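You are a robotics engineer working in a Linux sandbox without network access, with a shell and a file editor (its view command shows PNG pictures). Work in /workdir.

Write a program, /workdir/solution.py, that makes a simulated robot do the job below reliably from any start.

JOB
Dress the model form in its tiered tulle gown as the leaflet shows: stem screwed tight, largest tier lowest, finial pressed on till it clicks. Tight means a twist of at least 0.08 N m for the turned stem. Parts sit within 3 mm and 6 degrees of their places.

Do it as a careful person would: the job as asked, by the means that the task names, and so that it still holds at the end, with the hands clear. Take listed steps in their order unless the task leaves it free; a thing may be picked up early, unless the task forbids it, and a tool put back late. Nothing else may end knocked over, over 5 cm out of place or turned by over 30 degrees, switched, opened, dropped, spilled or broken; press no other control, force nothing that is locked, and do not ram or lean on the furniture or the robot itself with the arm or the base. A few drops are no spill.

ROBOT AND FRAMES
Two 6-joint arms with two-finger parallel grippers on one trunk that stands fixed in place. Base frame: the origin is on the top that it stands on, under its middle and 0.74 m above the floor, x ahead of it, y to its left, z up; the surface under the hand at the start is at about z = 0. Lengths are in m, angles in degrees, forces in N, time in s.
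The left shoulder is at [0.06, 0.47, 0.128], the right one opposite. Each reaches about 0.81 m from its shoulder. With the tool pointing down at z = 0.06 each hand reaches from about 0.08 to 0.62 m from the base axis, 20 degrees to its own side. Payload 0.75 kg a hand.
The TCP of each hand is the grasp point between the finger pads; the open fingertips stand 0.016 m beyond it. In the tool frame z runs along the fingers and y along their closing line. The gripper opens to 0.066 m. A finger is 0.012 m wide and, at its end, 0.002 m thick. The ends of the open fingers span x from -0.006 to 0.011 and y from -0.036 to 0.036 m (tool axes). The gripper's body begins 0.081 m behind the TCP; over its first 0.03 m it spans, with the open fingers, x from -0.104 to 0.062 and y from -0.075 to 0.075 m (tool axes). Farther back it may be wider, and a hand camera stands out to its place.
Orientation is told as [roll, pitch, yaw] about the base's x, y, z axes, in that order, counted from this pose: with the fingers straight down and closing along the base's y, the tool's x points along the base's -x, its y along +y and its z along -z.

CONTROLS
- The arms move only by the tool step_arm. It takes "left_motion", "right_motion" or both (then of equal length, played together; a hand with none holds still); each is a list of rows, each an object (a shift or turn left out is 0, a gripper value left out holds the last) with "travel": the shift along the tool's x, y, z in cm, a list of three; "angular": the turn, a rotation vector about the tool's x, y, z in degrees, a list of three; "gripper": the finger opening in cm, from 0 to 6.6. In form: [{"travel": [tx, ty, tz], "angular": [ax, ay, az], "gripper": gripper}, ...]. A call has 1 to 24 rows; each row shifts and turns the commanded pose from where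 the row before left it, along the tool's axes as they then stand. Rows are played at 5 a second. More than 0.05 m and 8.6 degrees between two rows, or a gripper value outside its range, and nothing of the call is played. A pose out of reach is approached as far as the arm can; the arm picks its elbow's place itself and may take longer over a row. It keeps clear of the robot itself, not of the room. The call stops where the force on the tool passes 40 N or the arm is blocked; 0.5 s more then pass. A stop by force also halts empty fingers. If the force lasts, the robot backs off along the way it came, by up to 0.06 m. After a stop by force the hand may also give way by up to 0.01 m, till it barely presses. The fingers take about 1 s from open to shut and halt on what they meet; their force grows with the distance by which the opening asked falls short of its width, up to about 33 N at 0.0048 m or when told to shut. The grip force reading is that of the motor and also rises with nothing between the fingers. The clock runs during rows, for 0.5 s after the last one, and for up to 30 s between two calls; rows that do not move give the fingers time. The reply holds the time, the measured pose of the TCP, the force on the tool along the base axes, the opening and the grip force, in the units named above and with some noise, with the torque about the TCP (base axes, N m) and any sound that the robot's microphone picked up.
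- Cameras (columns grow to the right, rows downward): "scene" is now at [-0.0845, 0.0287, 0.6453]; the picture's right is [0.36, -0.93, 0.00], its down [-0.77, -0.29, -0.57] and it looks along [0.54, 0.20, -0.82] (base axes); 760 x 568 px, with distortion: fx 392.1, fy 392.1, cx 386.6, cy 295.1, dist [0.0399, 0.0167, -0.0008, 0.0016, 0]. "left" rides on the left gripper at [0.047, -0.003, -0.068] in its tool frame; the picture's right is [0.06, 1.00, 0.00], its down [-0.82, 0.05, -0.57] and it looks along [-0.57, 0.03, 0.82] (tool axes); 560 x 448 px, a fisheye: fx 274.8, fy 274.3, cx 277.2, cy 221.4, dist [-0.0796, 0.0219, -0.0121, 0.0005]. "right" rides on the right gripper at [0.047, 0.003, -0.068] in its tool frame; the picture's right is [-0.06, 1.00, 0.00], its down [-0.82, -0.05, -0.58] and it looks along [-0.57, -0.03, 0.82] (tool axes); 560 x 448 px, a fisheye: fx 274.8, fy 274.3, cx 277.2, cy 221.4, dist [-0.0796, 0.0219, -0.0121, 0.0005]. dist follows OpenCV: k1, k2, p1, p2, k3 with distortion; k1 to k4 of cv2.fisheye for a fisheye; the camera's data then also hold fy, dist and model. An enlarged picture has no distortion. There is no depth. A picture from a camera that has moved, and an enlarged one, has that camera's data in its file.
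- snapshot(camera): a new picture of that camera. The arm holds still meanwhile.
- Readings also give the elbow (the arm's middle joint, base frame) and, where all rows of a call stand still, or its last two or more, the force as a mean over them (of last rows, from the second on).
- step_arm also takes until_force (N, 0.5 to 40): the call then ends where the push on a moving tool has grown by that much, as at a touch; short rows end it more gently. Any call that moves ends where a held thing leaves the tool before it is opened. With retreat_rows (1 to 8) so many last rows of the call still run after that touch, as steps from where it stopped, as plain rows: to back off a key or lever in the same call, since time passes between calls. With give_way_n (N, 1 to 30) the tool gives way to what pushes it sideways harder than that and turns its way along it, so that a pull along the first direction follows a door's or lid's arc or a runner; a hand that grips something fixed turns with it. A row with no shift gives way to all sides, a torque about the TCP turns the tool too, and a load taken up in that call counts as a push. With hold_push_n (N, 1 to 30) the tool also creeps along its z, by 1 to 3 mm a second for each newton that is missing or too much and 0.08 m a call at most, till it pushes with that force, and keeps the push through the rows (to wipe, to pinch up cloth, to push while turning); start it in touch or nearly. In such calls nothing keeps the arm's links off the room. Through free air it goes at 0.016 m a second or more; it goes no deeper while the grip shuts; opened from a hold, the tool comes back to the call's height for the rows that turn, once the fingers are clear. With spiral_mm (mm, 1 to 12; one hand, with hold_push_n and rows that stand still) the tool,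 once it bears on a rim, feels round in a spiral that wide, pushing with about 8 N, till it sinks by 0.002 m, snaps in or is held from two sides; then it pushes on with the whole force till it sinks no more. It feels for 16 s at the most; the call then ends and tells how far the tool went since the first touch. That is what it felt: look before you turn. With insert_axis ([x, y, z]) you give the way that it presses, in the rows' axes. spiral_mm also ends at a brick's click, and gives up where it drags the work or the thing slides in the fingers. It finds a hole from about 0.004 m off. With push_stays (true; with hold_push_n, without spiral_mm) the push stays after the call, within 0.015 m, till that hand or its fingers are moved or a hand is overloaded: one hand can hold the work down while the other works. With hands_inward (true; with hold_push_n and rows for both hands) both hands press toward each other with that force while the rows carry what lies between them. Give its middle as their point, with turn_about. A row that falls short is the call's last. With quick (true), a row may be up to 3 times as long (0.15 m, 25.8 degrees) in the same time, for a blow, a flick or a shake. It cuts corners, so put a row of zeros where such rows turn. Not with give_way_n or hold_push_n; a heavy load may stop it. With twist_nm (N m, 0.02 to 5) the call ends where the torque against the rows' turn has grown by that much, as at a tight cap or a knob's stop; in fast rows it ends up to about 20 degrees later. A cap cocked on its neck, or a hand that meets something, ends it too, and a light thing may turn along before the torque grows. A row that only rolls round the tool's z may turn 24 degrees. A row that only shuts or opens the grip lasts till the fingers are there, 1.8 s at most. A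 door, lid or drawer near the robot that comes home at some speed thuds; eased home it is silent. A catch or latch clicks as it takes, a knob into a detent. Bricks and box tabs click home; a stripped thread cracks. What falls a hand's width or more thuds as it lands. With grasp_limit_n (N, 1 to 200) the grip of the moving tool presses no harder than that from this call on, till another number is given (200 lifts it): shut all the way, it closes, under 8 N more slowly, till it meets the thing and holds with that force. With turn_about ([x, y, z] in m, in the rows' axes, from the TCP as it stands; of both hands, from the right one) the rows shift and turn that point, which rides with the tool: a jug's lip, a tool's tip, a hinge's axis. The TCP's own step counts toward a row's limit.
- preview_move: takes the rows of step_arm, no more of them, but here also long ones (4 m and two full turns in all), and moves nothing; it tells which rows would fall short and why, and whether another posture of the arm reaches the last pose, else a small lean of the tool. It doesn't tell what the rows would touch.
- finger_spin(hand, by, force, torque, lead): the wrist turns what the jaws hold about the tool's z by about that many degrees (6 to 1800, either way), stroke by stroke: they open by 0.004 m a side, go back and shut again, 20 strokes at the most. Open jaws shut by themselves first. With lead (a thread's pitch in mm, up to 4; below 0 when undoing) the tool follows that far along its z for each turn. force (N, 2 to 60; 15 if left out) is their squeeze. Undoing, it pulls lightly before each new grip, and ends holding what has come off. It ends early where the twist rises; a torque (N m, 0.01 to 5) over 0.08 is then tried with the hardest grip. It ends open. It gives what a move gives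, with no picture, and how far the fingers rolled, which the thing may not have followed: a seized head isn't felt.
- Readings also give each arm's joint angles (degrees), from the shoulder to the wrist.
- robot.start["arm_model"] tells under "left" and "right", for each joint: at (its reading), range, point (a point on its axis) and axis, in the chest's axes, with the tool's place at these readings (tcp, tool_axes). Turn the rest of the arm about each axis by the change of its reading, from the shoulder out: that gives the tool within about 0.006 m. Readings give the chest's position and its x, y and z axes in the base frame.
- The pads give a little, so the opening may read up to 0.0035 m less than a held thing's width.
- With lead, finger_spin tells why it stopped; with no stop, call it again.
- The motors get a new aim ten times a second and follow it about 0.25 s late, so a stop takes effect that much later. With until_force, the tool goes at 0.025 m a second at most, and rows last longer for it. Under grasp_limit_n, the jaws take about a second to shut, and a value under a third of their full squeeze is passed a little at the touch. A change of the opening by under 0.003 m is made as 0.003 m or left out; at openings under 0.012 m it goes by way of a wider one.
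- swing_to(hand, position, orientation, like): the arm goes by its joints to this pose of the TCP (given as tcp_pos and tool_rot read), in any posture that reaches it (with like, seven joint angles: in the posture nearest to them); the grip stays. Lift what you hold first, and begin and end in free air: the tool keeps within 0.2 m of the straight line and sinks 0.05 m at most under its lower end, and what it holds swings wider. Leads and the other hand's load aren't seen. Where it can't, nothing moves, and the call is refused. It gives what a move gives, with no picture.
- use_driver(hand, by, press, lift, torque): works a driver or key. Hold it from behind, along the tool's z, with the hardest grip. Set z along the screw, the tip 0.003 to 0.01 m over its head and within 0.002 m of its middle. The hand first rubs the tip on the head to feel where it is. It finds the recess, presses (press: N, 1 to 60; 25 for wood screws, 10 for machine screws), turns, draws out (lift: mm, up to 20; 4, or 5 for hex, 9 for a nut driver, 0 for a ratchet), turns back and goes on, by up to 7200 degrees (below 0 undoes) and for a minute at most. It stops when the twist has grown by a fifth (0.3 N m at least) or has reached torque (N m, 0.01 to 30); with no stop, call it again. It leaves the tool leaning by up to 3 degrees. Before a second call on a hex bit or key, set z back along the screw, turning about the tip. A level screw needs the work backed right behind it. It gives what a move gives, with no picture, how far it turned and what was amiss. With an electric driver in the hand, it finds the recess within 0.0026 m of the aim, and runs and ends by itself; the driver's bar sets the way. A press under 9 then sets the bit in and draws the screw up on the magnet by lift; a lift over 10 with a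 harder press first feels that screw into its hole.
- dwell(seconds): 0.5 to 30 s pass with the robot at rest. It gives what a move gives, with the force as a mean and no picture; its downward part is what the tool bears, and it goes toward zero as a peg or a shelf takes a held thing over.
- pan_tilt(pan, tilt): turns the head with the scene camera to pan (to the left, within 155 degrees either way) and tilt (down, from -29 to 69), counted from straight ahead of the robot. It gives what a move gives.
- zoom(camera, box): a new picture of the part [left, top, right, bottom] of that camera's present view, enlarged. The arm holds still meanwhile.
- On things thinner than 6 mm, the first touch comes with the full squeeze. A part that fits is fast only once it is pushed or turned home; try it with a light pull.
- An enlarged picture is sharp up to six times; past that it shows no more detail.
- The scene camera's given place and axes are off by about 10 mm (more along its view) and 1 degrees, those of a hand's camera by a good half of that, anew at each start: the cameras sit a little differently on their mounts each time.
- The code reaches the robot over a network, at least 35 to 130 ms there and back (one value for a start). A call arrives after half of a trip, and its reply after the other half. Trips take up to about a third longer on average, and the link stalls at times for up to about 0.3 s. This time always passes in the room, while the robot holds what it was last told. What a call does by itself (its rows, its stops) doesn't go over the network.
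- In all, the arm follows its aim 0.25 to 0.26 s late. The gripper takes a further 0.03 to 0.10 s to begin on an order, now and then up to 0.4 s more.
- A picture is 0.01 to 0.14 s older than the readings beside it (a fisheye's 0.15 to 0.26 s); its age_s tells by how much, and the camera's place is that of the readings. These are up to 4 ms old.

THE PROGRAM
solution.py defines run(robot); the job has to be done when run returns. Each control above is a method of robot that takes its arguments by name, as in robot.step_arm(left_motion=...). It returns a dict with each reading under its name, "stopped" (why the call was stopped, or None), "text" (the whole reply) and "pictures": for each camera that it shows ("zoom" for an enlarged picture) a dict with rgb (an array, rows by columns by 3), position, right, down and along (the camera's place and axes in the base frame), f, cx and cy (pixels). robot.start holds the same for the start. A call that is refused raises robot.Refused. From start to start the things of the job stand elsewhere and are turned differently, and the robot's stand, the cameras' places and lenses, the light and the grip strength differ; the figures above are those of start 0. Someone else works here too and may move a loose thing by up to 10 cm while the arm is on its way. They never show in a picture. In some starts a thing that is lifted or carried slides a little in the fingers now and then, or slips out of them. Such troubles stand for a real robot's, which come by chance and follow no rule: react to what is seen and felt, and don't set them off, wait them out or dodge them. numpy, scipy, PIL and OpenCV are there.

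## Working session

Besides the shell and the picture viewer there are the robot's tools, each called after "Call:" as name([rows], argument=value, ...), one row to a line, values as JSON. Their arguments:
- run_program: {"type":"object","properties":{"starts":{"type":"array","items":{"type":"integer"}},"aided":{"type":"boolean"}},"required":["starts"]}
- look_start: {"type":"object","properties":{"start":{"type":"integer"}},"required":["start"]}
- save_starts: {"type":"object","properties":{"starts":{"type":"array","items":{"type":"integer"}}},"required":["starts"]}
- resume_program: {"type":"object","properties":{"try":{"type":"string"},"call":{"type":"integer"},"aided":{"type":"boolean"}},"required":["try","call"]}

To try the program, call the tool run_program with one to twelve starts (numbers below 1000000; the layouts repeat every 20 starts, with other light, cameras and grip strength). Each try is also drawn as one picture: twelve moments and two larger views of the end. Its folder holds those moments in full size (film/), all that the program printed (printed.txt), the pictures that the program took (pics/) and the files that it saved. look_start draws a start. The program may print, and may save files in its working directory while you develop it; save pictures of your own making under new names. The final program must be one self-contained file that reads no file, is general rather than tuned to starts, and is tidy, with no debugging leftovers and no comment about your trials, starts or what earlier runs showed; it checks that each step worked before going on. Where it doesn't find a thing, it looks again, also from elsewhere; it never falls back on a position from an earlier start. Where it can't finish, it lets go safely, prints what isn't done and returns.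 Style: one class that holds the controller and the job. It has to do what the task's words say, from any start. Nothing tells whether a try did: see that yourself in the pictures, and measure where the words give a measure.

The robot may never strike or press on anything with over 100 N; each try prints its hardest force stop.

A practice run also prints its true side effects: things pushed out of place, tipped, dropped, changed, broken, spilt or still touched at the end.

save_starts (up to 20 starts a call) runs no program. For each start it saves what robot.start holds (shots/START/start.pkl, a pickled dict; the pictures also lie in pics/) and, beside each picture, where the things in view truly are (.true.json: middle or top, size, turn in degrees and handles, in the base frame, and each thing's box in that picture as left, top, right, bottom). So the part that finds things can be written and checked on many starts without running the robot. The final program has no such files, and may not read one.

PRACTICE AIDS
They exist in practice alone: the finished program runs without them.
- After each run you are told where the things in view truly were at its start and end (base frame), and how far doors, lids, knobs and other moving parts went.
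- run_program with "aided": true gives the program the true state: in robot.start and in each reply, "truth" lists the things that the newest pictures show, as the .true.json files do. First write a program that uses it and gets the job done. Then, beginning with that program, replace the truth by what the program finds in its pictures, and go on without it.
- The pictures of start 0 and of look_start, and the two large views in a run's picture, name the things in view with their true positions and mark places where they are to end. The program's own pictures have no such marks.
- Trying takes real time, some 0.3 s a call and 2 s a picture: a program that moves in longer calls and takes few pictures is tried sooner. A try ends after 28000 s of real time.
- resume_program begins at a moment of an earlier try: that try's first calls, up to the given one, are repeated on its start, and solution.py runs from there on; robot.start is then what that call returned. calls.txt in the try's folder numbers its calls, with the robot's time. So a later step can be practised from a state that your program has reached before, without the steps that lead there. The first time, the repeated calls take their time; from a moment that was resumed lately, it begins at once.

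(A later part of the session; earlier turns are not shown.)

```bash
        self.clicked |= 'snap' in sounds or 'click' in sounds
""")
sub("self.resting_pose(part.shape, part.fit)","self.resting_pose(part, part.fit)")
i,j=s.index("    def resting_pose"),s.index("    # ------------------------------------------------------------------------------ looking")
s=s[:i]+'''    def level(self, part, axis):
        """The height that a part's pivot has on the form or, if it isn't there, on the table."""
        return self.home(part)[2] if part in self.tower else resting_height(part.shape, axis)

    def resting_pose(self, part, fit):
        """The same as seen_pose, but the head camera takes the distance from the part's level."""
        pivot, axis = self.seen_pose(fit)
        if fit.camera != 'scene':
            return pivot, axis
        axis = UP if axis[2] > np.cos(15 * DEG) else axis
        eye, _ = self.camera_pose(fit.camera, fit.reading)
        return eye + (pivot - eye) * (eye[2] - self.level(part, axis)) / (eye[2] - pivot[2]), axis

    def note(self, part, fit):
        """Takes over where a part was seen. One that stands upright also serves as a landmark."""
        pivot, axis = self.resting_pose(part, fit)
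        height = self.level(part, UP)
        standing = axis[2] > np.cos(15 * DEG)
        if all(arm.calibrated for arm in self.arms.values()):
            standing &= abs(pivot[2] - height) < 0.005
            if length(pivot - part.pivot) > 0.004:
                part.mark = None
        if part.lost or not standing:
            part.mark = None
        part.fit, part.lost = fit, False
        if standing:
            if part.mark is None:
                part.mark = len(self.marks)
                doubt = 0.0005 if part in self.tower[1:] else 0.0002
                self.marks.append(Record(place=pivot, height=height, doubt=doubt))
            fit.mark = part.mark
            fit.across, fit.weights = fit_weights(fit)
            self.sightings.append(fit)
        self.calibrate()

'''+s[j:]
sub("""        rgb = picture['rgb']
        return Record(camera=camera, reading=self.camera_reading(camera, picture), f=picture['f'],
                      centre=np.array([picture['cx'], picture['cy']]), rgb=rgb, blurred={},
                      size=np.array(rgb.shape[1::-1]), tone=np.log(rgb.astype('f4') + 25))
""","""        rgb, reading = picture['rgb'], self.camera_reading(camera, picture)
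        place, axes = self.camera_pose(camera, reading)
        return Record(camera=camera, reading=reading, place=place, axes=axes, f=picture['f'],
                      centre=np.array([picture['cx'], picture['cy']]), rgb=rgb, blurred={},
                      size=np.array(rgb.shape[1::-1]), tone=np.log(rgb.astype('f4') + 25))
""")
sub("""        place, turn = self.camera_pose(view.camera, view.reading)
        fit = best_fit(view, shape, undo(turn, pivot - place), undo(turn, np.array(axes)),
                       reach, tilt_doubt)
""","""        fit = best_fit(view, shape, (pivot - view.place) @ view.axes,
                       np.atleast_2d(axes) @ view.axes, reach, tilt_doubt)
""")
sub("pivot, np.atleast_2d(axis), search, tilt_doubt)","pivot, axis, search, tilt_doubt)")
sub("""            if part.pivot is not None and part.name not in [other.name for other in [*held, *but]]:""","""            if not part.lost and part not in [*held, *but]:""")
sub("""                arm.aim = arm.joints
                raise Setback""","""                arm.aim, arm.adrift = arm.joints, True
                raise Setback""")
sub("""                                      orientation=turn.tolist(), like=like.tolist()))
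""","""                                      orientation=turn.tolist(), like=like.tolist()))
        arm.adrift = False
""")
sub("""    def use(self, side):""","""    def park_both(self):
        for arm in sorted(self.arms.values(), key=lambda arm: -length(arm.joints - PARKED[arm.side])):
            self.park(arm)

    def use(self, side):""")
sub("""        marks = [part for part in self.parts.values() if part.shape.ball > 25 and part.fit
                 and part.mark is not None and part.name != 'sash']""","""        marks = [part for part in self.parts.values()
                 if part.shape.hull[0][0] > 50 and part.mark is not None and not part.lost]""")
s+="\n"
open(p,'w').write(s)
E
cat > dev/src/f_find.py <<'E'
    # ------------------------------------------------------------------------------ finding
    def survey(self, camera, points, radius):
        """Wide views round these points, with their colours told apart."""
        views = list(filter(None, (self.view(camera, point, radius) for point in points)))
        for view in views:
            view.colours = colour_shares(view)
        return views

    def hidden(self, eye, point, but=()):
        """Whether a point lies in or, seen from the eye, behind something."""
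        ray = point + np.linspace(0, 0.6, 40)[:, None] * (eye - point)
        return gap(ray, self.obstacles(but)).min() < -0.003

    def guesses(self, views, part):
        """Places at which both the colours and the outline of a part show in the views."""
        shape, guesses = part.shape, []
        places = [likely_places(view, shape) for view in views]
        rows = np.vstack([np.c_[found, np.full(len(found), k)] for k, found in enumerate(places)])
        for _ in range(30):
            if len(rows) == 0 or len(guesses) == 6 + 2 * len(shape.tilts):
                break
            best = rows[rows[:, 0].argmax()]
            pivot, axis, view = best[1:4], best[4:7], views[int(best[7])]
            alike = length(rows[:, 1:4] - pivot) < 0.004 + shape.hull[0][0] / 1500
            rows = rows[~alike | (rows[:, 4:7] @ axis < 0.95)]
            if self.hidden(view.place, middle_of(shape, pivot, axis)):
                continue
            fit = self.fit_in(view, shape, pivot, axis, 0.012, 0.03 if axis[2] > 0.99 else 0.2)
            if fit:
                pivot, axis = self.resting_pose(part, fit)
                guesses.append(Record(part=part, fit=fit, middle=middle_of(shape, pivot, axis),
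                                      likeness=likeness(view, shape, pivot, axis)[0]))
        return [guess for guess in guesses if guess.fit.power > 0.36 and guess.likeness > 0.22]

    def identify(self, views, parts):
        """Shares out the things in the views among these parts, and looks at each closely."""
        guesses = [guess for part in parts for guess in self.guesses(views, part)] if views else []
        things, scores, chosen = [], np.zeros((len(parts), len(guesses))), {}
        for guess in guesses:
            near = [k for k, thing in enumerate(things) if length(guess.middle - thing) < 0.035]
            if not near:
                things.append(guess.middle)
            cell = parts.index(guess.part), near[0] if near else len(things) - 1
            score = guess.likeness * guess.fit.power ** 2
            if score > scores[cell]:
                scores[cell], chosen[cell] = score, guess
        for cell in zip(*linear_sum_assignment(scores, maximize=True)):
            if cell in chosen:
                part, fit = chosen[cell].part, chosen[cell].fit
                fit = self.sight(fit.camera, part.shape, *self.resting_pose(part, fit), 0.004)
                if fit:
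                    self.note(part, fit)

    def lost_parts(self):
        return [part for part in self.parts.values() if part.lost]

    def search_by_head(self):
        if self.lost_parts():
            self.park_both()
            tiles = [np.array([x, y, 0.03]) for x in (0.15, 0.4) for y in (-0.1, 0.18, 0.46)]
            self.identify(self.survey('scene', tiles, 0.2), self.lost_parts())

    def look_from(self, point, distance, variant=0):
        """Takes a hand's camera to an easy viewpoint of a point. Gives its arm, or None."""
        options = []
        for arm in self.arms.values():
            joints = self.viewpoints(arm, point, distance)
            if len(joints):
                costs = posture_cost(joints) + 0.1 * length(joints - arm.joints)
                eyes, _ = self.camera_pose(arm.side, joints)
                options += [(cost, arm.side, posture) for cost, posture, eye
                            in zip(costs, joints, eyes) if not self.hidden(eye, point + 0.02 * UP)]
        if not options:
            return None
        options.sort(key=lambda option: option[0])
        _, side, posture = options[7 * variant % len(options)]
        self.travel(self.use(side), posture, grip=WIDE_OPEN)
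        return self.arms[side]

    def search_by_hand(self, part):
        """Looks for a part where it was, then where the head can't see, then all over."""
        eye, _ = self.camera_pose('scene')
        grid = np.mgrid[0.08:0.53:0.04, -0.24:0.63:0.04, 0.02:1].reshape(3, -1).T
        grid = grid[gap(grid, self.obstacles()) > 0.015]
        urgency = np.array([self.hidden(eye, spot) for spot in grid]) - length(grid - part.pivot)
        spot = part.pivot * [1, 1, 0] + 0.02 * UP
        while part.lost and len(grid):
            arm = self.look_from(spot, 0.16)
            if arm:
                self.identify(self.survey(arm.side, [spot], 0.14), self.lost_parts())
            unseen = length(grid - spot) > (0.085 if arm else 0.01)
            grid, urgency = grid[unseen], urgency[unseen]
            spot = grid[urgency.argmax()] if len(grid) else None
        if part.lost:
            raise Setback(f'the {part.shape.label} is nowhere to be seen')

    def check_table(self):
        """Looks whether the loose parts are where they were, and seeks those that aren't."""
        self.park_both()
        view, = self.survey('scene', [TABLE_MIDDLE], 0.42)
        for part in self.parts.values():
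            shape, pivot, axis = part.shape, part.pivot, part.axis
            if (not part.lost and part not in self.tower
                    and not self.hidden(view.place, middle_of(shape, pivot, axis), [part])
                    and likeness(view, shape, pivot, axis)[0] < 0.45):
                part.lost = not self.sight('scene', shape, pivot, axis, 0.004)
        self.search_by_head()

    def look_on_form(self, part):
        """Seeks a part at its place on the form with a hand's camera."""
        for variant in range(2):
            arm = self.look_from(self.home(part) + 0.01 * UP, 0.07, variant)
            for shape in [WORN[part.name]] + [part.shape] * (part.name in FLAT):
                fit = arm and self.sight(arm.side, shape, self.home(part), UP, 0.02, 0.2)
                if fit and fit.power > 0.36:
                    return fit
        return None

    def check_form(self):
        """Measures the top of the form afresh. A part that is gone from there counts as lost."""
        while self.tower:
            top = self.tower[-1]
            fit = (self.sight('scene', WORN[top.name], top.pivot, UP, 0.008)
                   or self.look_on_form(top))
            if fit:
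                self.note(top, fit)
                return
            self.tower.pop().lost = True

E
python3 - <<'E'
p='/workdir/dev/src/g_job.py'; s=open(p).read()
def sub(a,b):
    global s
    assert a in s, a
    s=s.replace(a,b)
sub("steepest = 21 * DEG if shape.tip < 20 else 53 * DEG","steepest = (21 if part.name in FLAT else 53) * DEG")
i,j=s.index("    def place_on"),s.index("    def free_spots")
s=s[:i]+'''    def home(self, part):
        """Where a part's pivot belongs on the form."""
        top = self.tower[-1] if self.tower else self.parts['foot']
        return np.r_[top.pivot[:2], (part.shape.base + part.shape.pivot) / 1000]

    def earlier(self, part):
        parts = list(self.parts.values())
        return parts[:parts.index(part)]

    def gown(self, part):
        """Cylinders around the form as it will be when a part's turn comes."""
        return [cylinder for other in self.earlier(part)
                for cylinder in hull_cylinders(other.shape, self.home(other), UP)]

    def form_holds(self, part):
        headroom = (part.shape.mouth + part.shape.slide) / 1000 + 0.025
        others = self.obstacles([part, *self.earlier(part)])
        goal = self.holds(part, self.home(part), UP, others, headroom)
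        if part.name == 'stem':
            goal.cost[:, SLANTS != 0] = np.inf
        return goal

'''+s[j:]
sub("gown = (*self.parts['foot'].pivot[:2], 0.1, 1)","gown = (*self.home(part)[:2], HEM + 0.02, 1)")
i=s.index("    def plan(")
s=s[:i]+'''    def plan(self, part, to_form=True):
        """The next move of a part: which hand takes it how, and how it puts it where. It goes by
        way of the table where it has to be turned or handed on."""
        def link(a, b):
            return (a.cost + b.cost).min() + 1.5

        shape, goal = part.shape, self.form_holds(part)
        askew = length(part.pivot - self.home(part)) < 0.03
        here = self.holds(part, part.pivot, part.axis, self.obstacles([part] + self.tower * askew))
        for arm, costs in zip(self.arms.values(), here.cost):
            if arm.load:
                here.cost[:] = np.inf
                costs[arm.load.slant] = 0
        routes = [(link(here, goal) if to_form else np.inf, goal)]
        if routes[0][0] > 3.5:
            spots, cylinders = self.free_spots(part), self.obstacles([part]) + self.gown(part)
            standing = [self.holds(part, spot + UP * shape.pivot / 1000, UP, cylinders)
                        for spot in spots]
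            onward = [min([link(a, goal)] + [link(a, b) + link(b, goal) for b in standing])
                      for a in standing]
            routes += [(link(here, a) + rest, a) for a, rest in zip(standing, onward)]
            if abs(part.axis[2]) < 0.95 and min(cost for cost, _ in routes) > 8:
                ways = euler('ZY', np.arange(8) * 45 * DEG, np.arccos(part.axis[2]))[..., 2]
                lying = [self.holds(part, spot + UP * part.pivot[2], way, cylinders)
                         for spot in spots for way in ways]
                routes += [(link(here, a) + min([link(a, goal)] + [
                    link(a, b) + rest for b, rest in zip(standing, onward)]), a) for a in lying]
        cost, there = min(routes, key=lambda route: route[0])
        if cost == np.inf:
            raise Setback(f'no hand can get at the {shape.label}')
        hand, slant = np.unravel_index((here.cost + there.cost).argmin(), here.cost.shape)
        return Record(side=list(self.arms)[hand], slant=slant, take=here.axes[hand, slant],
                      put=there.axes[hand, slant], pivot=there.pivot, axis=there.axis,
                      final=there is goal)

    def in_the_way(self, part):
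        """Whether the gown would come down on a loose part, or keep the hands from it."""
        beside = length((hull_points(part.shape, part.pivot, part.axis) - self.home(part))[:, :2])
        if beside.min() < HEM + 0.008:
            return part.name not in ('stem', 'cage', 'largest') and len(self.tower) < 4
        if beside.min() > 0.2:
            return False
        others = self.obstacles([part, *self.earlier(part)])
        now, later = (self.holds(part, part.pivot, part.axis, cylinders).cost.min()
                      for cylinders in (self.obstacles([part]), others + self.gown(part)))
        return later > max(3, now + 2)

    # ------------------------------------------------------------------------------ handling
    def squeeze(self, arm, opening, force=200):
        rows = [{'gripper': 100 * opening}, {'travel': [0, 0, 0]}]
        self.read(self.robot.step_arm(**{arm.side + '_motion': rows}, grasp_limit_n=force))

    def reach_for(self, arm, part, axes, height):
        """Looks at a part from just above, and brings the open fingers round it at a height."""
        shape, planned_axis = part.shape, part.axis
        tcp = on_axis(shape, part.pivot, part.axis, height) - PINCH * axes[:, 2]
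        self.travel(arm, self.joints_for(arm.side, tcp + 0.05 * UP, axes), grip=self.opening(part))
        fit = self.sight(arm.side, shape, part.pivot, part.axis, 0.015, 0.1)
        if not fit:
            part.lost = True
            raise Setback(f'the {shape.label} is not where it was')
        self.note(part, fit)
        axes = align(planned_axis, part.axis) @ axes
        tcp = on_axis(shape, part.pivot, part.axis, height) - PINCH * axes[:, 2]
        self.settle(arm, tcp + 0.025 * UP, axes, 0.003)
        self.settle(arm, tcp, axes, 0.0008, PINCH * UP)

    def pick(self, part, move):
        """Takes a part and lifts it. Gives the arm that holds it."""
        arm = self.use(move.side)
        self.reach_for(arm, part, move.take, part.shape.grip)
        self.squeeze(arm, 0, GRIP_FORCE)
        tcp, axes = self.tool_pose(arm.side)
        arm.load = Record(part=part, slant=move.slant, pivot=undo(axes, part.pivot - tcp),
                          axis=undo(axes, part.axis))
        part.mark = part.fit = None
        self.shift(arm, 0.025 * UP, rest=2)
        self.check_load(arm)
        return arm

    def holding(self, arm):
        return abs(arm.width - arm.load.part.shape.width / 1000) < 0.006

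    def check_load(self, arm):
        """Measures how a part lies in the fingers; it may have slid or swung in them."""
        load, shape = arm.load, arm.load.part.shape
        tcp, axes = self.tool_pose(arm.side)
        pivot, axis = tcp + axes @ load.pivot, axes @ load.axis
        swung = spin(np.arange(-60, 61, 12)[:, None] * DEG * axes[:, 1]) @ axis
        fit = self.holding(arm) and (self.sight(arm.side, shape, pivot, axis, 0.008, 0.15)
                                     or self.sight(arm.side, shape, pivot, swung, 0.02, 0.15))
        if not fit:
            raise Setback(f'the {shape.label} is not in the fingers')
        pivot, seen_axis = self.seen_pose(fit)
        load.pivot = undo(axes, pivot - tcp)
        if load.part.name not in FLAT or angle_between(axis, seen_axis) > 6 * DEG:
            load.axis = undo(axes, seen_axis)

    @staticmethod
    def carrying(load, pivot, axis, axes):
        """The tool's pose, with axes near these, that gives its load a pose."""
        axes = align(axes @ load.axis, axis) @ axes
        return pivot - axes @ load.pivot, axes

    def let_go(self, arm, part):
        """Opens the fingers and draws them up."""
        tcp, axes = self.tool_pose(arm.side)
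        if arm.load:
            part.pivot, part.axis = tcp + axes @ arm.load.pivot, axes @ arm.load.axis
        arm.load = None
        self.squeeze(arm, self.opening(part))
        self.follow(arm, self.rise(arm.side, arm.joints, tcp[2] + 0.04)[1:], rest=2)

    def set_down(self, arm, move):
        """Puts the load on the table."""
        part = arm.load.part
        tcp, axes = self.carrying(arm.load, move.pivot, move.axis, move.put)
        self.travel(arm, self.joints_for(arm.side, tcp + 0.03 * UP, axes))
        self.check_load(arm)
        tcp, axes = self.carrying(arm.load, move.pivot, move.axis, move.put)
        self.settle(arm, tcp + 0.004 * UP, axes, 0.002)
        self.shift(arm, (tcp[2] - 0.0015 - self.tool_pose(arm.side)[0][2]) * UP, rest=1)
        self.let_go(arm, part)
        fit = self.sight(arm.side, part.shape, part.pivot, move.axis, 0.015, 0.1)
        if not fit:
            part.lost = True
            raise Setback(f'the {part.shape.label} did not stay where it was put')
        self.note(part, fit)

    def lower(self, arm, tcp, axes, depth, play):
        """Lowers the load toward a pose, over a peg that begins depth higher and takes an offset
        of play, till it bears. Gives the height that is then left, or None if nothing bears it."""
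        load = arm.load
        mouth = on_axis(load.part.shape, load.pivot, load.axis, load.part.shape.mouth)
        home, free, bearing, corrections = tcp + axes @ mouth, 1.0, 0, 4
        for _ in range(30):
            now, now_axes = self.tool_pose(arm.side)
            miss = now + now_axes @ mouth - home
            over = miss[2] - depth
            if bearing > (0 if miss[2] < 0.002 or over > -0.001 else 1):
                return miss[2]
            if miss[2] < -0.005:
                return None
            step = np.clip(0.5 * over, 0.0025, 0.03)
            if 0.001 < over < 0.005 and length(miss[:2]) > play and corrections:
                step, corrections = 0.0003, corrections - 1
            elif over < -0.004:
                step = np.clip(miss[2] + 0.001, 0.002, 0.006)
            reply = self.follow(arm, self.line(arm, tcp + (miss[2] - step) * UP, axes), rest=2)
            push = reply[arm.side + '_mean force'][2]
            if over - step > 0.004:
                free = np.clip(push, free, 4)
            bearing = bearing + 1 if push > free + 4.5 else 0
        raise Setback(f'the {load.part.shape.label} does not go down')

    def slide_on(self, arm, move):
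        """Slides the load over the peg on top of the form."""
        part, below = arm.load.part, self.tower[-1]
        depth, play = part.shape.slide / 1000, 0.0008 if part.name in UNFASTENED else 0.0012
        tcp, axes = self.carrying(arm.load, self.home(part), UP, move.put)
        hover = (depth + part.shape.mouth / 1000 + 0.03) * UP
        self.travel(arm, self.joints_for(arm.side, tcp + hover, axes))
        for attempt in range(10):
            self.check_load(arm)
            if part.shape.mouth == 0:
                fit = self.sight(arm.side, WORN[below.name], below.pivot, UP, 0.006)
                if fit and fit.power > (0.36 if below.name in FLAT else 0.45):
                    below.mark = None if attempt else below.mark
                    self.note(below, fit)
                elif below.name == 'foot' and not fit:
                    break
            aside = euler('ZY', 2.4 * attempt, 0)[:, 0] * 1.2 * play * (attempt > 2)
            tcp, axes = self.carrying(arm.load, self.home(part) + aside, UP, move.put)
            left = self.lower(arm, tcp, axes, depth, play)
            if left is not None and left < UNFASTENED.get(part.name, 0) + 0.003:
                return
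            self.follow(arm, self.line(arm, tcp + (depth + 0.03) * UP, axes), rest=2)
            if left is None:
                break
        raise Setback(f'the {part.shape.label} does not go onto the {below.shape.label}')

    # ------------------------------------------------------------------------------ fastening
    def take_on_form(self, part, height):
        """Brings the handiest open fingers round a part that is on the form. Gives their arm."""
        holds = self.form_holds(part)
        hand, slant = np.unravel_index(holds.cost.argmin(), holds.cost.shape)
        arm = self.use(list(self.arms)[hand])
        self.reach_for(arm, part, align(UP, part.axis) @ holds.axes[hand, slant], height)
        return arm

    def roll(self, arm, angle):
        """Turns the wrist to an angle. Gives the twist that it then feels."""
        turn = angle - arm.aim[5]
        count = int(abs(turn) / (23 * DEG)) + 1
        rows = [{'angular': [0, 0, turn / DEG / count]}] * count + [{'travel': [0, 0, 0]}]
        reply = self.read(self.robot.step_arm(**{arm.side + '_motion': rows}))
        arm.aim = np.r_[arm.aim[:5], angle]
        if reply['stopped']:
            arm.aim, arm.adrift = arm.joints, True
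            raise Setback(f"the {arm.side} wrist stopped: {reply['stopped']}")
        return reply[arm.side + '_ft_torque'][2]

    def roll_range(self, arm):
        """Between which angles a wrist can turn freely where it is."""
        angles = np.arange(-140, 141, 10) * DEG
        postures = np.c_[np.tile(arm.joints[:5], (len(angles), 1)), angles]
        room = self.clearance(arm.side, postures, hand_points(0.045), self.obstacles(
            [self.parts['foot'], self.parts['stem']]))
        tight = angles[(room < 0.008) | (joint_room(postures) < -2 * DEG)]
        return (tight[tight < arm.joints[5]].max(initial=-150 * DEG) + 10 * DEG,
                tight[tight > arm.joints[5]].min(initial=150 * DEG) - 10 * DEG)

    def screw(self, part):
        """Turns the stem down, stroke by stroke, till the fingers slip round on it."""
        arm = self.take_on_form(part, part.shape.grip)
        centre = on_axis(part.shape, self.home(part), UP, part.shape.grip + 2)
        first, last = self.roll_range(arm)
        turned = firm = 0
        while turned < 2000 * DEG and last > first:
            self.roll(arm, first)
            _, axes = self.tool_pose(arm.side)
            self.settle(arm, centre + PINCH * UP, align(axes[:, 2], -UP) @ axes, 0.0007, PINCH * UP)
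            self.squeeze(arm, 0, SCREW_FORCE)
            if abs(arm.width - part.shape.width / 1000) > 0.004:
                raise Setback('the stem is not in the fingers')
            while arm.aim[5] < last - 5 * DEG:
                step = min((15 if firm else 44) * DEG, last - arm.aim[5])
                firm = firm + 1 if self.roll(arm, arm.aim[5] + step) > TIGHT else max(firm - 1, 0)
                turned += step
                if firm == 3:
                    self.let_go(arm, part)
                    return arm
            self.squeeze(arm, self.opening(part))
        raise Setback('the stem does not get tight')

    def press(self, part):
        """Takes the finial by its knob, over its shoulder, and pushes till it clicks."""
        arm = self.take_on_form(part, FINIAL_KNOB)
        self.squeeze(arm, 0)
        tcp, axes = self.tool_pose(arm.side)
        for _ in range(40):
            sunk = tcp[2] - self.tool_pose(arm.side)[0][2]
            reply = self.follow(arm, self.line(arm, tcp - (sunk + 0.002) * UP, axes), rest=2)
            if self.clicked or sunk > 0.01 or reply[arm.side + '_mean force'][2] > 36:
                break
        for _ in range(8):
            reply = self.follow(arm, self.line(arm, tcp + 0.001 * UP, axes), rest=2)
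            if reply[arm.side + '_mean force'][2] < 8:
                break
        self.let_go(arm, part)
        if not self.clicked:
            raise Setback('the finial does not click')
        return arm

    # ------------------------------------------------------------------------------ the job
    def sits(self, part, fit, rise=0):
        """Whether a sighting shows a part on its peg and no more than rise over its place."""
        pivot, axis = self.seen_pose(fit)
        ray, miss = unit(pivot - self.camera_pose(fit.camera, fit.reading)[0]), pivot - self.home(part)
        miss = miss - ray * np.clip((miss - rise * UP) @ ray, -0.0015, 0.0015)
        return (length(miss[:2]) < 0.005 and -0.003 < miss[2] < rise + 0.002
                and angle_between(axis, UP) < (8 if part.name in FLAT else 5) * DEG)

    def look_after(self, arm, part):
        """Measures a part that a hand has just left on the form."""
        fit = self.sight(arm.side, WORN[part.name], self.home(part), UP, 0.01)
        if not fit or not self.sits(part, fit, UNFASTENED.get(part.name, 0)):
            fit = self.look_on_form(part)
        if not fit:
            part.lost = True
            raise Setback(f'the {part.shape.label} did not stay on the form')
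        self.note(part, fit)

    def put_on(self, part):
        """Brings a part onto the form, unless it is there already, and fastens it."""
        rise = UNFASTENED.get(part.name, 0)
        if not (part.fit and self.sits(part, part.fit, rise)):
            for _ in range(5):
                move = self.plan(part)
                arm = self.pick(part, move)
                if move.final:
                    break
                self.set_down(arm, move)
            else:
                raise Setback(f'the {part.shape.label} does not get to the form')
            self.clicked = False
            self.slide_on(arm, move)
            self.let_go(arm, part)
            self.look_after(arm, part)
        if rise and self.sits(part, part.fit, rise):
            self.look_after(self.screw(part) if part.name == 'stem' else self.press(part), part)
        if not self.sits(part, part.fit):
            raise Setback(f'the {part.shape.label} does not sit in its place')
        self.tower.append(part)
        self.note(part, part.fit)

    def prepare(self):
        """Finds the parts and calibrates the arms on them."""
        self.park_both()
        if self.area is None:
            self.read(self.robot.pan_tilt(pan=20, tilt=57))
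            self.lenses['scene'] = self.robot.snapshot(camera='scene')['pictures']['scene']
            self.search_by_head()
            if len(self.lost_parts()) > 4:
                raise Setback('too few of the parts are in sight')
            self.mark_area()
        for side in ('right', 'left'):
            if not self.arms[side].calibrated:
                self.calibrate_arm(self.use(side))
                self.check_table()

    def mark_area(self):
        points = [hull_points(part.shape, part.pivot, part.axis)
                  for part in self.parts.values() if not part.lost]
        self.area = ConvexHull(np.vstack(points)[:, :2])

    def next_part(self):
        return list(self.parts.values())[len(self.tower)]

    def step(self):
        """Makes sure of where everything is, and does the leaflet's next step."""
        if not all(arm.calibrated for arm in self.arms.values()):
            self.prepare()
        self.park_both()
        self.check_form()
        self.check_table()
        for part in self.lost_parts():
            self.search_by_hand(part)
        part = self.next_part()
        if part.name == 'foot':
            self.tower.append(part)
            return
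        for other in list(self.parts.values())[len(self.tower) + 1:]:
            if len(self.tower) > 1 and self.in_the_way(other):
                move = self.plan(other, to_form=False)
                self.set_down(self.pick(other, move), move)
        self.put_on(part)

    def free_hands(self):
        """Sets down what the hands still hold, opens them and takes them out of the way."""
        for arm in self.arms.values():
            self.read(self.robot.dwell(seconds=0.5))
            if arm.adrift:
                self.realign(arm)
            if arm.load and self.holding(arm):
                self.set_down(arm, self.plan(arm.load.part, to_form=False))
            elif arm.load:
                arm.load.part.lost, arm.load = True, None
            if arm.width < 0.04:
                self.squeeze(arm, 0.045)
        self.park_both()

    def dress(self):
        """Does the job. After a setback it frees its hands, looks round and tries again."""
        setbacks, troubled = 0, False
        while len(self.tower) < len(self.parts) and setbacks < 16:
            try:
                if troubled:
                    self.free_hands()
                    part = self.next_part()
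                    fit = part.lost and self.tower and self.look_on_form(part)
                    if fit:
                        self.note(part, fit)
                troubled = False
                self.step()
            except (Setback, self.robot.Refused) as trouble:
                print(f'Setback: {trouble}')
                setbacks, troubled = setbacks + 1, True
        try:
            self.free_hands()
        except (Setback, self.robot.Refused) as trouble:
            print(f'Setback: {trouble}')
        missing = [part.shape.label for part in self.parts.values() if part not in self.tower]
        print('Not done: ' + ', '.join(missing) if missing else 'The form is dressed.')


'''
open(p,'w').write(s)
p='/workdir/dev/src/a_head.py'; s=open(p).read()
s=s.replace("GRIP_FORCE = 22\n","GRIP_FORCE = 22\nSCREW_FORCE = 16  # with this the fingers slip on the stem at about 0.17 N m\n")
open(p,'w').write(s)
open('/workdir/dev/src/z_run.py','w').write('''def run(robot):
    Dresser(robot).dress()
''')
E
cat > dev/t8.py <<'E'
from tiles import *
import time
class Off(Dresser):
    def __init__(s,V):
        s.arms={k:Record(side=k,load=None,calibrated=False) for k in SHOULDER}; s.errors={c:np.zeros(18) for c in DOUBT}
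        s.sightings,s.marks,s.tower,s.area=[],[],[],None; s.all={}
        s.parts={n:Record(name=n,shape=sh,pivot=TABLE_MIDDLE,axis=UP,lost=True,mark=None,fit=None) for n,sh in SHAPES.items()}
        for v in V: v.reading=np.r_[v.place,Rotation.from_matrix(v.axes).as_rotvec()]; v.colours=colour_shares(v)
        s.V=V
    def view(s,c,p,r): return min(s.V,key=lambda v:abs(pixels(v,undo(v.axes,p-v.place))/v.size-.5).max())
    def guesses(s,views,part):
        g=super().guesses(views,part); s.all[part.name]=g; return g
for run in RUNS[int(sys.argv[1]):int(sys.argv[2])]:
    V,T=load(run)
    if len(V)<6: continue
    t0=time.process_time(); D=Off(V); D.identify(V,D.lost_parts()); line=[]
    tp={n:np.array(t['centre']) for n,t in T.items()}
    for n,p in D.parts.items():
        G=D.all[n]; good=[g for g in G if length((g.middle-tp[n])[:2])<0.04]; bad=[g for g in G if length((g.middle-tp[n])[:2])>=0.04]
        sc=lambda g:g.likeness*g.fit.power**2
        f=lambda L:'%02.0f,%02.0f'%(100*max(L,key=sc).likeness,100*max(L,key=sc).fit.power) if L else '-'
        ok=not p.lost and length((middle_of(p.shape,p.pivot,p.axis)-tp[n])[:2])<0.04 and abs(np.degrees(angle_between(p.axis,UP))-T[n]['tilt'])<15
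        if ok and n=='stem': ok=p.axis@vis.true_pose(T[n])[1]>.9
        line.append(f"{n[:2]}{'' if ok else '!LOST' if p.lost else '!WRONG'} {f(good)}{'/'+f(bad) if bad else ''}")
    print(run[-2:],f'{time.process_time()-t0:.0f}s',' '.join(line),flush=True)
E
cd dev && (python3 t8.py 0 9 > /tmp/a.txt & python3 t8.py 9 20 > /tmp/b.txt; wait; cat /tmp/a.txt /tmp/b.txt)
```

```text
20 10s fo 74,61 st!LOST - ca!WRONG 43,61 la!LOST 79,57/66,61 la!WRONG 93,57/59,55 me!LOST 90,54/31,37 sm!WRONG 84,57 sa!LOST 86,58 bo!LOST 74,42/28,48 ru!LOST 97,64/22,36 ch!LOST - fi!LOST 81,59
21 8s fo 78,71 st 83,47 ca!LOST - la 83,59/55,46 la 91,56/68,55 me 88,55/53,52 sm 85,53 sa 85,47 bo 67,51/28,44 ru 95,64/30,40 ch 66,41 fi!LOST -
22 10s fo 87,72 st!LOST 71,56 ca!LOST 39,55 la!LOST 90,61/63,60 la!LOST 90,57/56,59 me!LOST 90,58/45,57 sm!LOST 84,57/38,38 sa!LOST 85,51 bo!LOST 72,58 ru!LOST 92,62/29,47 ch!LOST - fi!LOST 79,62
23 9s fo 77,71 st!LOST 71,43 ca!WRONG 38,58 la!LOST 89,57 la!WRONG 88,56/45,57 me!LOST 87,52/46,49 sm!WRONG 85,51/28,37 sa!LOST 88,55 bo!LOST 71,51/28,47 ru!LOST 95,66/28,38 ch!LOST - fi 79,63
25 10s fo 75,53 st 75,42 ca!LOST - la 82,59 la 93,58/58,56 me 85,55/48,56 sm 85,58/32,38 sa 83,49 bo 71,48/51,36 ru 96,69/22,37 ch 70,53 fi 77,63
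26 9s fo 80,72 st!LOST - ca!LOST - la!LOST 81,60/68,54 la 86,59/65,56 me 91,55/49,56 sm 87,55 sa 85,49 bo!WRONG 66,52 ru 88,53 ch 71,51 fi 78,49
27 9s fo!LOST - st 73,51 ca 41,38 la 78,62/78,52 la 87,54/65,57 me 85,56/51,52 sm 85,53/45,38 sa 86,53 bo 71,49/47,40 ru 85,55/25,42 ch 67,44 fi 74,60
28 9s fo 77,71 st!LOST 68,44 ca!LOST - la!LOST 83,59/72,58 la 89,56/62,55 me 92,54 sm 86,58 sa 88,42 bo!WRONG 49,45/40,44 ru 94,62 ch 63,54/46,44 fi 73,70
29 9s fo 76,68 st 65,60 ca!LOST - la 79,60/72,58 la 94,59/63,61 me 93,59/46,60 sm 89,61 sa 88,50 bo!WRONG -/30,41 ru 96,65/30,41 ch 51,65 fi 78,62
31 10s fo 76,68 st 64,51 ca!LOST - la!LOST 87,63 la!LOST 88,57/56,56 me!LOST 91,58 sm!LOST 81,56 sa 87,41 bo!LOST 70,55 ru 95,64/27,43 ch!LOST 69,54 fi!LOST 75,63
32 9s fo 72,73 st!WRONG 66,41 ca!LOST - la 77,55/69,55 la 92,55/65,57 me 92,59/46,50 sm 89,50 sa 87,52 bo!LOST -/55,38 ru 96,61/25,38 ch 50,46 fi 72,61
33 10s fo 76,68 st 67,48 ca 42,56 la 78,61/69,55 la 96,57/61,55 me 91,55/47,51 sm 88,54 sa 89,54 bo 72,55/43,38 ru 89,60/28,40 ch 68,46 fi 77,74
34 9s fo 76,73 st!LOST 68,59 ca!LOST - la!LOST 80,57/73,56 la!LOST 95,56/65,54 me!LOST 88,55 sm 86,57 sa!LOST 87,51 bo!LOST 76,53/30,37 ru!LOST 96,59 ch!WRONG -/32,39 fi!LOST 78,61
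35 9s fo 80,67 st!LOST 72,52 ca!LOST - la!LOST 79,59/51,53 la!LOST 84,57/65,54 me!LOST 90,55 sm!LOST 90,55 sa!LOST 87,52 bo!LOST 67,55/56,50 ru!LOST 93,63/25,44 ch 67,51/22,43 fi!LOST 68,66/70,39
36 9s fo 77,65 st!LOST 63,60 ca!LOST - la 88,63/46,37 la!LOST 89,57/61,60 me!LOST 91,59/39,57 sm!LOST 87,57 sa 86,53 bo!LOST 73,49/32,42 ru!LOST 91,62/27,43 ch!LOST - fi!LOST 81,59
38 9s fo 75,66 st!LOST - ca!LOST - la 90,60/62,59 la 89,59/60,61 me 92,64/49,57 sm 85,57 sa 87,55 bo!WRONG -/42,51 ru 95,64/28,39 ch 68,53 fi 79,69
39 9s fo 68,68 st!LOST 71,47 ca!LOST - la!LOST 52,58/74,54 la!LOST 68,56/74,57 me!LOST 74,58/46,54 sm!LOST 78,52 sa!LOST 86,49 bo!WRONG -/35,42 ru!LOST 83,53 ch!LOST - fi!LOST 79,52/59,37
```

```bash
cd /workdir; ls; ls dev dev/src; wc -l dev/src/*; cat dev/build.sh; cat dev/src/a_head.py
```

```text
dev
pics
runs
shots
solution.py
start0
view
dev:
__pycache__
build.sh
core.py
dims.json
e1.py
e2.py
e3.py
e4.py
e5.py
e6.py
fm.py
grid.py
harness.py
items.pkl
kin.py
kin0.py
lg.sh
lib0.py
logmont.py
mont.py
prof.py
res5.pkl
src
src_bak1
t1.py
t2.py
t3.py
t4.py
t5.py
t6.py
t7.py
t8.py
t9.py
tab.py
tiles.py
vis.py
x1.py
x10.py
x11.py
x2.py
x3.py
x4.py
x5.py
x6.py
x7.py
x8.py
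x9.py

dev/src:
a_head.py
b_geom.py
c_vision.py
d_colour.py
e_ctrl.py
f_find.py
g_job.py
z_run.py
  158 dev/src/a_head.py
  143 dev/src/b_geom.py
  181 dev/src/c_vision.py
   59 dev/src/d_colour.py
  402 dev/src/e_ctrl.py
  129 dev/src/f_find.py
  445 dev/src/g_job.py
    2 dev/src/z_run.py
 1519 total
#!/bin/bash
# build.sh [experiment.py]  -> solution.py
cd /workdir
if [ -n "$1" ]; then cat dev/src/[a-y]_*.py dev/harness.py "$1" > solution.py; else cat dev/src/[a-z]_*.py > solution.py; fi
python3 -c "import ast;ast.parse(open('/workdir/solution.py').read())" && wc -l solution.py
"""Dresses the model form in its tiered tulle gown.

The head camera finds the parts, the hand cameras measure them by fitting their outlines, and the
same measurements calibrate both arms. Lengths are in m and angles in radians, except in the table
of parts, which is in mm.
"""
from types import SimpleNamespace as Record

import cv2
import numpy as np
from scipy.optimize import linear_sum_assignment
from scipy.spatial import ConvexHull
from scipy.spatial.transform import Rotation

DEG = np.pi / 180
UP = np.array([0.0, 0.0, 1.0])

# ---------------------------------------------------------------------------------- the robot
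SHOULDER = {'left': np.array([0.06, 0.47, 0.128]), 'right': np.array([0.06, -0.47, 0.128])}
UPPER_ARM = np.array([0.05955, 0.0, 0.3])
FOREARM = 0.3
HAND = 0.2
PINCH = 0.015  # the fingers taper, so they hold this far beyond the TCP
WIDE_OPEN = 0.066
GRIP_FORCE = 22
SCREW_FORCE = 16  # with this the fingers slip on the stem at about 0.17 N m
LEAD = np.array([0.6, 6, 1.5, 0.6, 0.6, 0.6])  # how fast a command runs ahead to take up friction
TOOL_DOWN = np.diag([-1.0, 1.0, -1.0])
JOINT_LOW = np.array([-150, -95, 34, -165, 12, -168]) * DEG
JOINT_HIGH = np.array([150, 66, 174, 165, 122, 168]) * DEG
PARKED = {'left': np.array([8, -25, 105, 0, 100, 0]) * DEG,
          'right': np.array([-3, -20, 105, 0, 95, 0]) * DEG}
LEANS = np.array([-38, -30, -20, -10, 0, 10, 20, 30, 40, 52])
SLANTS = np.unique([LEANS - 90, LEANS, LEANS + 90]) * DEG  # of the fingers against a part's axis
# Upright cylinders (x, y, radius, top) around the head's pole and the bases of the arms.
BODY = [(0.0, 0.0, 0.055, 0.8)] + [(x, y, radius, top) for x, y, _ in SHOULDER.values()
                                   for radius, top in ((0.11, 0.02), (0.075, 0.17))]
# How far off the robot may be. A hand: six joint zeros, then shift and turn of the arm's base
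# and of the camera on its mount. The left base defines the frame that everything is kept in.
DOUBT = {
    'left': np.r_[0, .3, .3, 4, 3, 3, 0, 0, .7, .2, .2, 0, 6, 6, 6, .4, .4, .4],
    'right': np.r_[2, .3, .3, 4, 3, 3, 10, 10, .7, .2, .2, 0, 6, 6, 6, .4, .4, .4],
    'scene': np.r_[np.zeros(12), 15, 15, 20, 1.5, 1.5, 1.5]}
DOUBT_UNITS = np.repeat([DEG, DEG, 0.001, DEG, 0.001, DEG], 3)


# ---------------------------------------------------------------------------------- the parts
def peg(z):
    return [(6, z, 'rs'), (6, z + 10, 'rs'), (4, z + 12, 'r'), (0, z + 12, '')]


def tier(label, radius, top, base):
    drop = top - 16
    return Record(
        label=label, pivot=top - 2, ball=26, rings=[(16.33, top - 15.2)],
        profile=[(0, 0, ''), (radius, 0, ''), (15.92, drop, 's'), (15.92, top - 0.8, 'rs'),
                 (15.14, top, 'r')] + peg(top),
        body=[(radius + 2, 0), (0.93 * radius, 0.35 * drop), (0.74 * radius, 0.62 * drop),
              (0.5 * radius, 0.84 * drop), (16, top)], colours=['black'], tilts=[0],
        hull=[(radius, 0.35 * drop), (0.9 * radius, 0.62 * drop), (0.7 * radius, 0.84 * drop),
              (0.46 * radius, drop), (16, top + 12)],
        grip=top - 9, width=32, mouth=top - 22, base=base, slide=12)


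# In the order of the leaflet. Heights count from a part's bottom.
# profile: (radius, height, marks) from the bottom up; 'r' marks a rim that shows as an edge and
#   's' a side, up to the next row, that shows in silhouette. rings: thin bright lines.
# pivot, ball: height of the point that tells its position, and radius of a close look round it.
# body: (radius, height) round what has its colours. tilts: how it can rest, in degrees.
# hull: (radius, top) of cylinders that enclose it. grip, width: where it is held.
# mouth: where its hole begins. slide: how far that goes over the peg below it.
# base: the height of its bottom over the table when it is on the form.
SHAPES = {
    'foot': Record(
        label='foot', pivot=16, ball=62, rings=[(47.0, 15.7)],
        profile=[(0, 0, ''), (53.9, 0, 'rs'), (53.9, 10, 'rs'), (48.1, 16, ''), (3.5, 20, 's'),
                 (3.5, 31.8, 'rs'), (2.9, 32.4, 'r'), (0, 32.4, '')],
        body=[(54, 0), (54, 10), (48, 16)], colours=['black'], tilts=[0],
        hull=[(54, 20), (4, 33)], grip=25, width=7, mouth=0, base=0, slide=0),
    'stem': Record(
        label='turned stem', pivot=26, ball=33, rings=[],
        profile=[(0, 8, ''), (4.05, 8, ''), (4.05, 0, 'r'), (12.75, 0, 'rs'), (13.6, 1.1, 'rs'),
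                 (13.6, 12.1, 'rs'), (11.9, 15.4, 'rs'), (13.6, 18, 'rs'), (13.6, 38.9, 'rs'),
                 (12.75, 40, 'r')] + peg(40),
        body=[(13.6, 0), (13.6, 40)], colours=['brown'], tilts=[0, 90],
        hull=[(14, 52)], grip=26, width=27, mouth=0, base=20, slide=12.5),
    'cage': Record(
        label='hoop cage', pivot=60, ball=26, rings=[],
        profile=[(0, 42, ''), (16.1, 42, 's'), (16.1, 63.2, 'rs'), (15.3, 64, 'r')] + peg(64),
        body=[(56, 0), (48, 18), (34, 32), (16, 64)], colours=['pale'], tilts=[0],
        hull=[(56, 18), (48, 32), (34, 46), (16, 76)],
        grip=55, width=32, mouth=40, base=20, slide=12),
    'largest': tier('largest tier', 80, 100, 6),
    'large': tier('large tier', 75, 80, 48),
    'medium': tier('medium tier', 64, 67, 83),
    'small': tier('small tier', 51, 53, 119),
    'sash': Record(
        label='satin sash', pivot=14, ball=26, rings=[(17.1, 0.9), (17.1, 14.7)],
        profile=[(0, 0, ''), (17.05, 0, 's'), (17.05, 15, 's'), (16.05, 16, 'r')] + peg(16),
        body=[(17, 0), (17, 16)], colours=['purple'], tilts=[0, 90],
        hull=[(17, 28)], grip=8, width=34, mouth=0, base=172, slide=12),
    'bodice': Record(
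        label='bodice', pivot=66, ball=22, rings=[],
        profile=[(0, 52, ''), (12, 52, 's'), (12, 52.9, 'r'), (7.5, 52.9, 'rs'), (7.5, 71, 'rs'),
                 (6.25, 72.1, 'r'), (2.93, 72.1, 'rs'), (2.93, 79.05, 'rs'), (2, 80, 'r'),
                 (0, 80, '')],
        body=[(16, 0), (22, 42), (7.5, 71), (3, 80)], colours=['purple', 'pale'],
        tilts=[0, 82, 112], hull=[(26, 50), (8, 80)],
        grip=61, width=15, mouth=0, base=188, slide=12),
    'ruff': Record(
        label='neck ruff', pivot=7, ball=22, rings=[],
        profile=[(7.88, 0, 'rs'), (27, 0, ''), (12.05, 3.5, 'rs'), (12.05, 11, 'r'),
                 (7.88, 11, 'r'), (7.88, 0, '')],
        body=[(28, 0), (12, 11)], colours=['black'], tilts=[0],
        hull=[(29, 4), (12, 11)], grip=7.5, width=24, mouth=0, base=240.7, slide=19),
    'choker': Record(
        label='pearl choker', pivot=4, ball=20, rings=[],
        profile=[(7.9, 0, 'rs'), (11.6, 0, ''), (11.6, 5, ''), (9.65, 8.1, 'r'), (7.9, 8.1, 'r'),
                 (7.9, 0, '')],
        body=[(11.5, 2), (11.5, 6), (9.5, 0)], colours=['pale'], tilts=[0],
        hull=[(12, 8)], grip=3.5, width=23, mouth=0, base=251.3, slide=8.7),
    'finial': Record(
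        label='finial', pivot=13, ball=21, rings=[],
        profile=[(0, 8, ''), (3.28, 8, ''), (3.28, 0, 'r'), (9.44, 0, 'rs'), (9.88, 1.1, 's'),
                 (9.88, 12, 'rs'), (4.9, 15, 'rs'), (4.9, 16, 'rs'), (7.41, 20, 'rs'),
                 (4.9, 24.5, 'r'), (0, 26, '')],
        body=[(10, 0), (10, 12), (7.4, 20), (4.9, 24.5)], colours=['brown'], tilts=[0, 90],
        hull=[(10, 26)], grip=7.5, width=20, mouth=0, base=260, slide=8)}
# On the form, the neck and its pin show through two of the parts.
WORN_PROFILES = {
    'ruff': [(0, 0, ''), (27, 0, ''), (12.1, 3.2, 'rs'), (12.1, 11, 'r'), (7.88, 11, 'r'),
             (7.5, 11, 's'), (7.5, 18.1, 'rs'), (6.25, 19.2, 'r'), (2.9, 19.2, 'rs'),
             (2.9, 26.1, 'rs'), (2, 27.1, 'r'), (0, 27.1, '')],
    'choker': [(0, -11, ''), (27, -11, ''), (12.15, -7.5, 'rs'), (12.15, 0.5, 'r'), (11.6, 0.6, ''),
               (11.6, 5, ''), (9.62, 8.1, 'r'), (7.8, 8.1, 'r'), (6.25, 8.7, ''), (2.88, 8.7, 'rs'),
               (2.88, 15.6, 'rs'), (2, 16.66, 'r'), (0, 16.66, '')]}
WORN = {name: Record(**{**vars(shape), 'profile': WORN_PROFILES.get(name, shape.profile)})
        for name, shape in SHAPES.items()}
FLAT = ('ruff', 'choker')
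UNFASTENED = {'stem': 0.0045, 'finial': 0.0015}  # how high these stand till screwed or pressed
FINIAL_KNOB = 17
HEM = 0.08
TIGHT = 0.125  # N m as read, of which about 0.035 are the wrist's own friction
# Middle and spread of lightness, red over green and blue over green (logarithms), against wood.
COLOURS = {'wood': ((0, 0, 0), (0.25, 0.04, 0.05)),
           'shade': ((-0.35, -0.03, 0.05), (0.2, 0.035, 0.05)),
           'black': ((-0.42, -0.18, 0.245), (0.3, 0.05, 0.06)),
           'brown': ((-0.42, 0.09, 0.04), (0.22, 0.055, 0.08)),
           'pale': ((0.4, -0.12, 0.12), (0.25, 0.05, 0.06)),
           'purple': ((-0.1, 0.08, 0.65), (0.35, 0.11, 0.17))}
# The stretch of table that is searched: its middle and half its size.
TABLE_MIDDLE, TABLE_REACH = np.array([0.28, 0.18, 0.02]), np.array([0.28, 0.5])


class Setback(Exception):
    """A step did not work out."""
```

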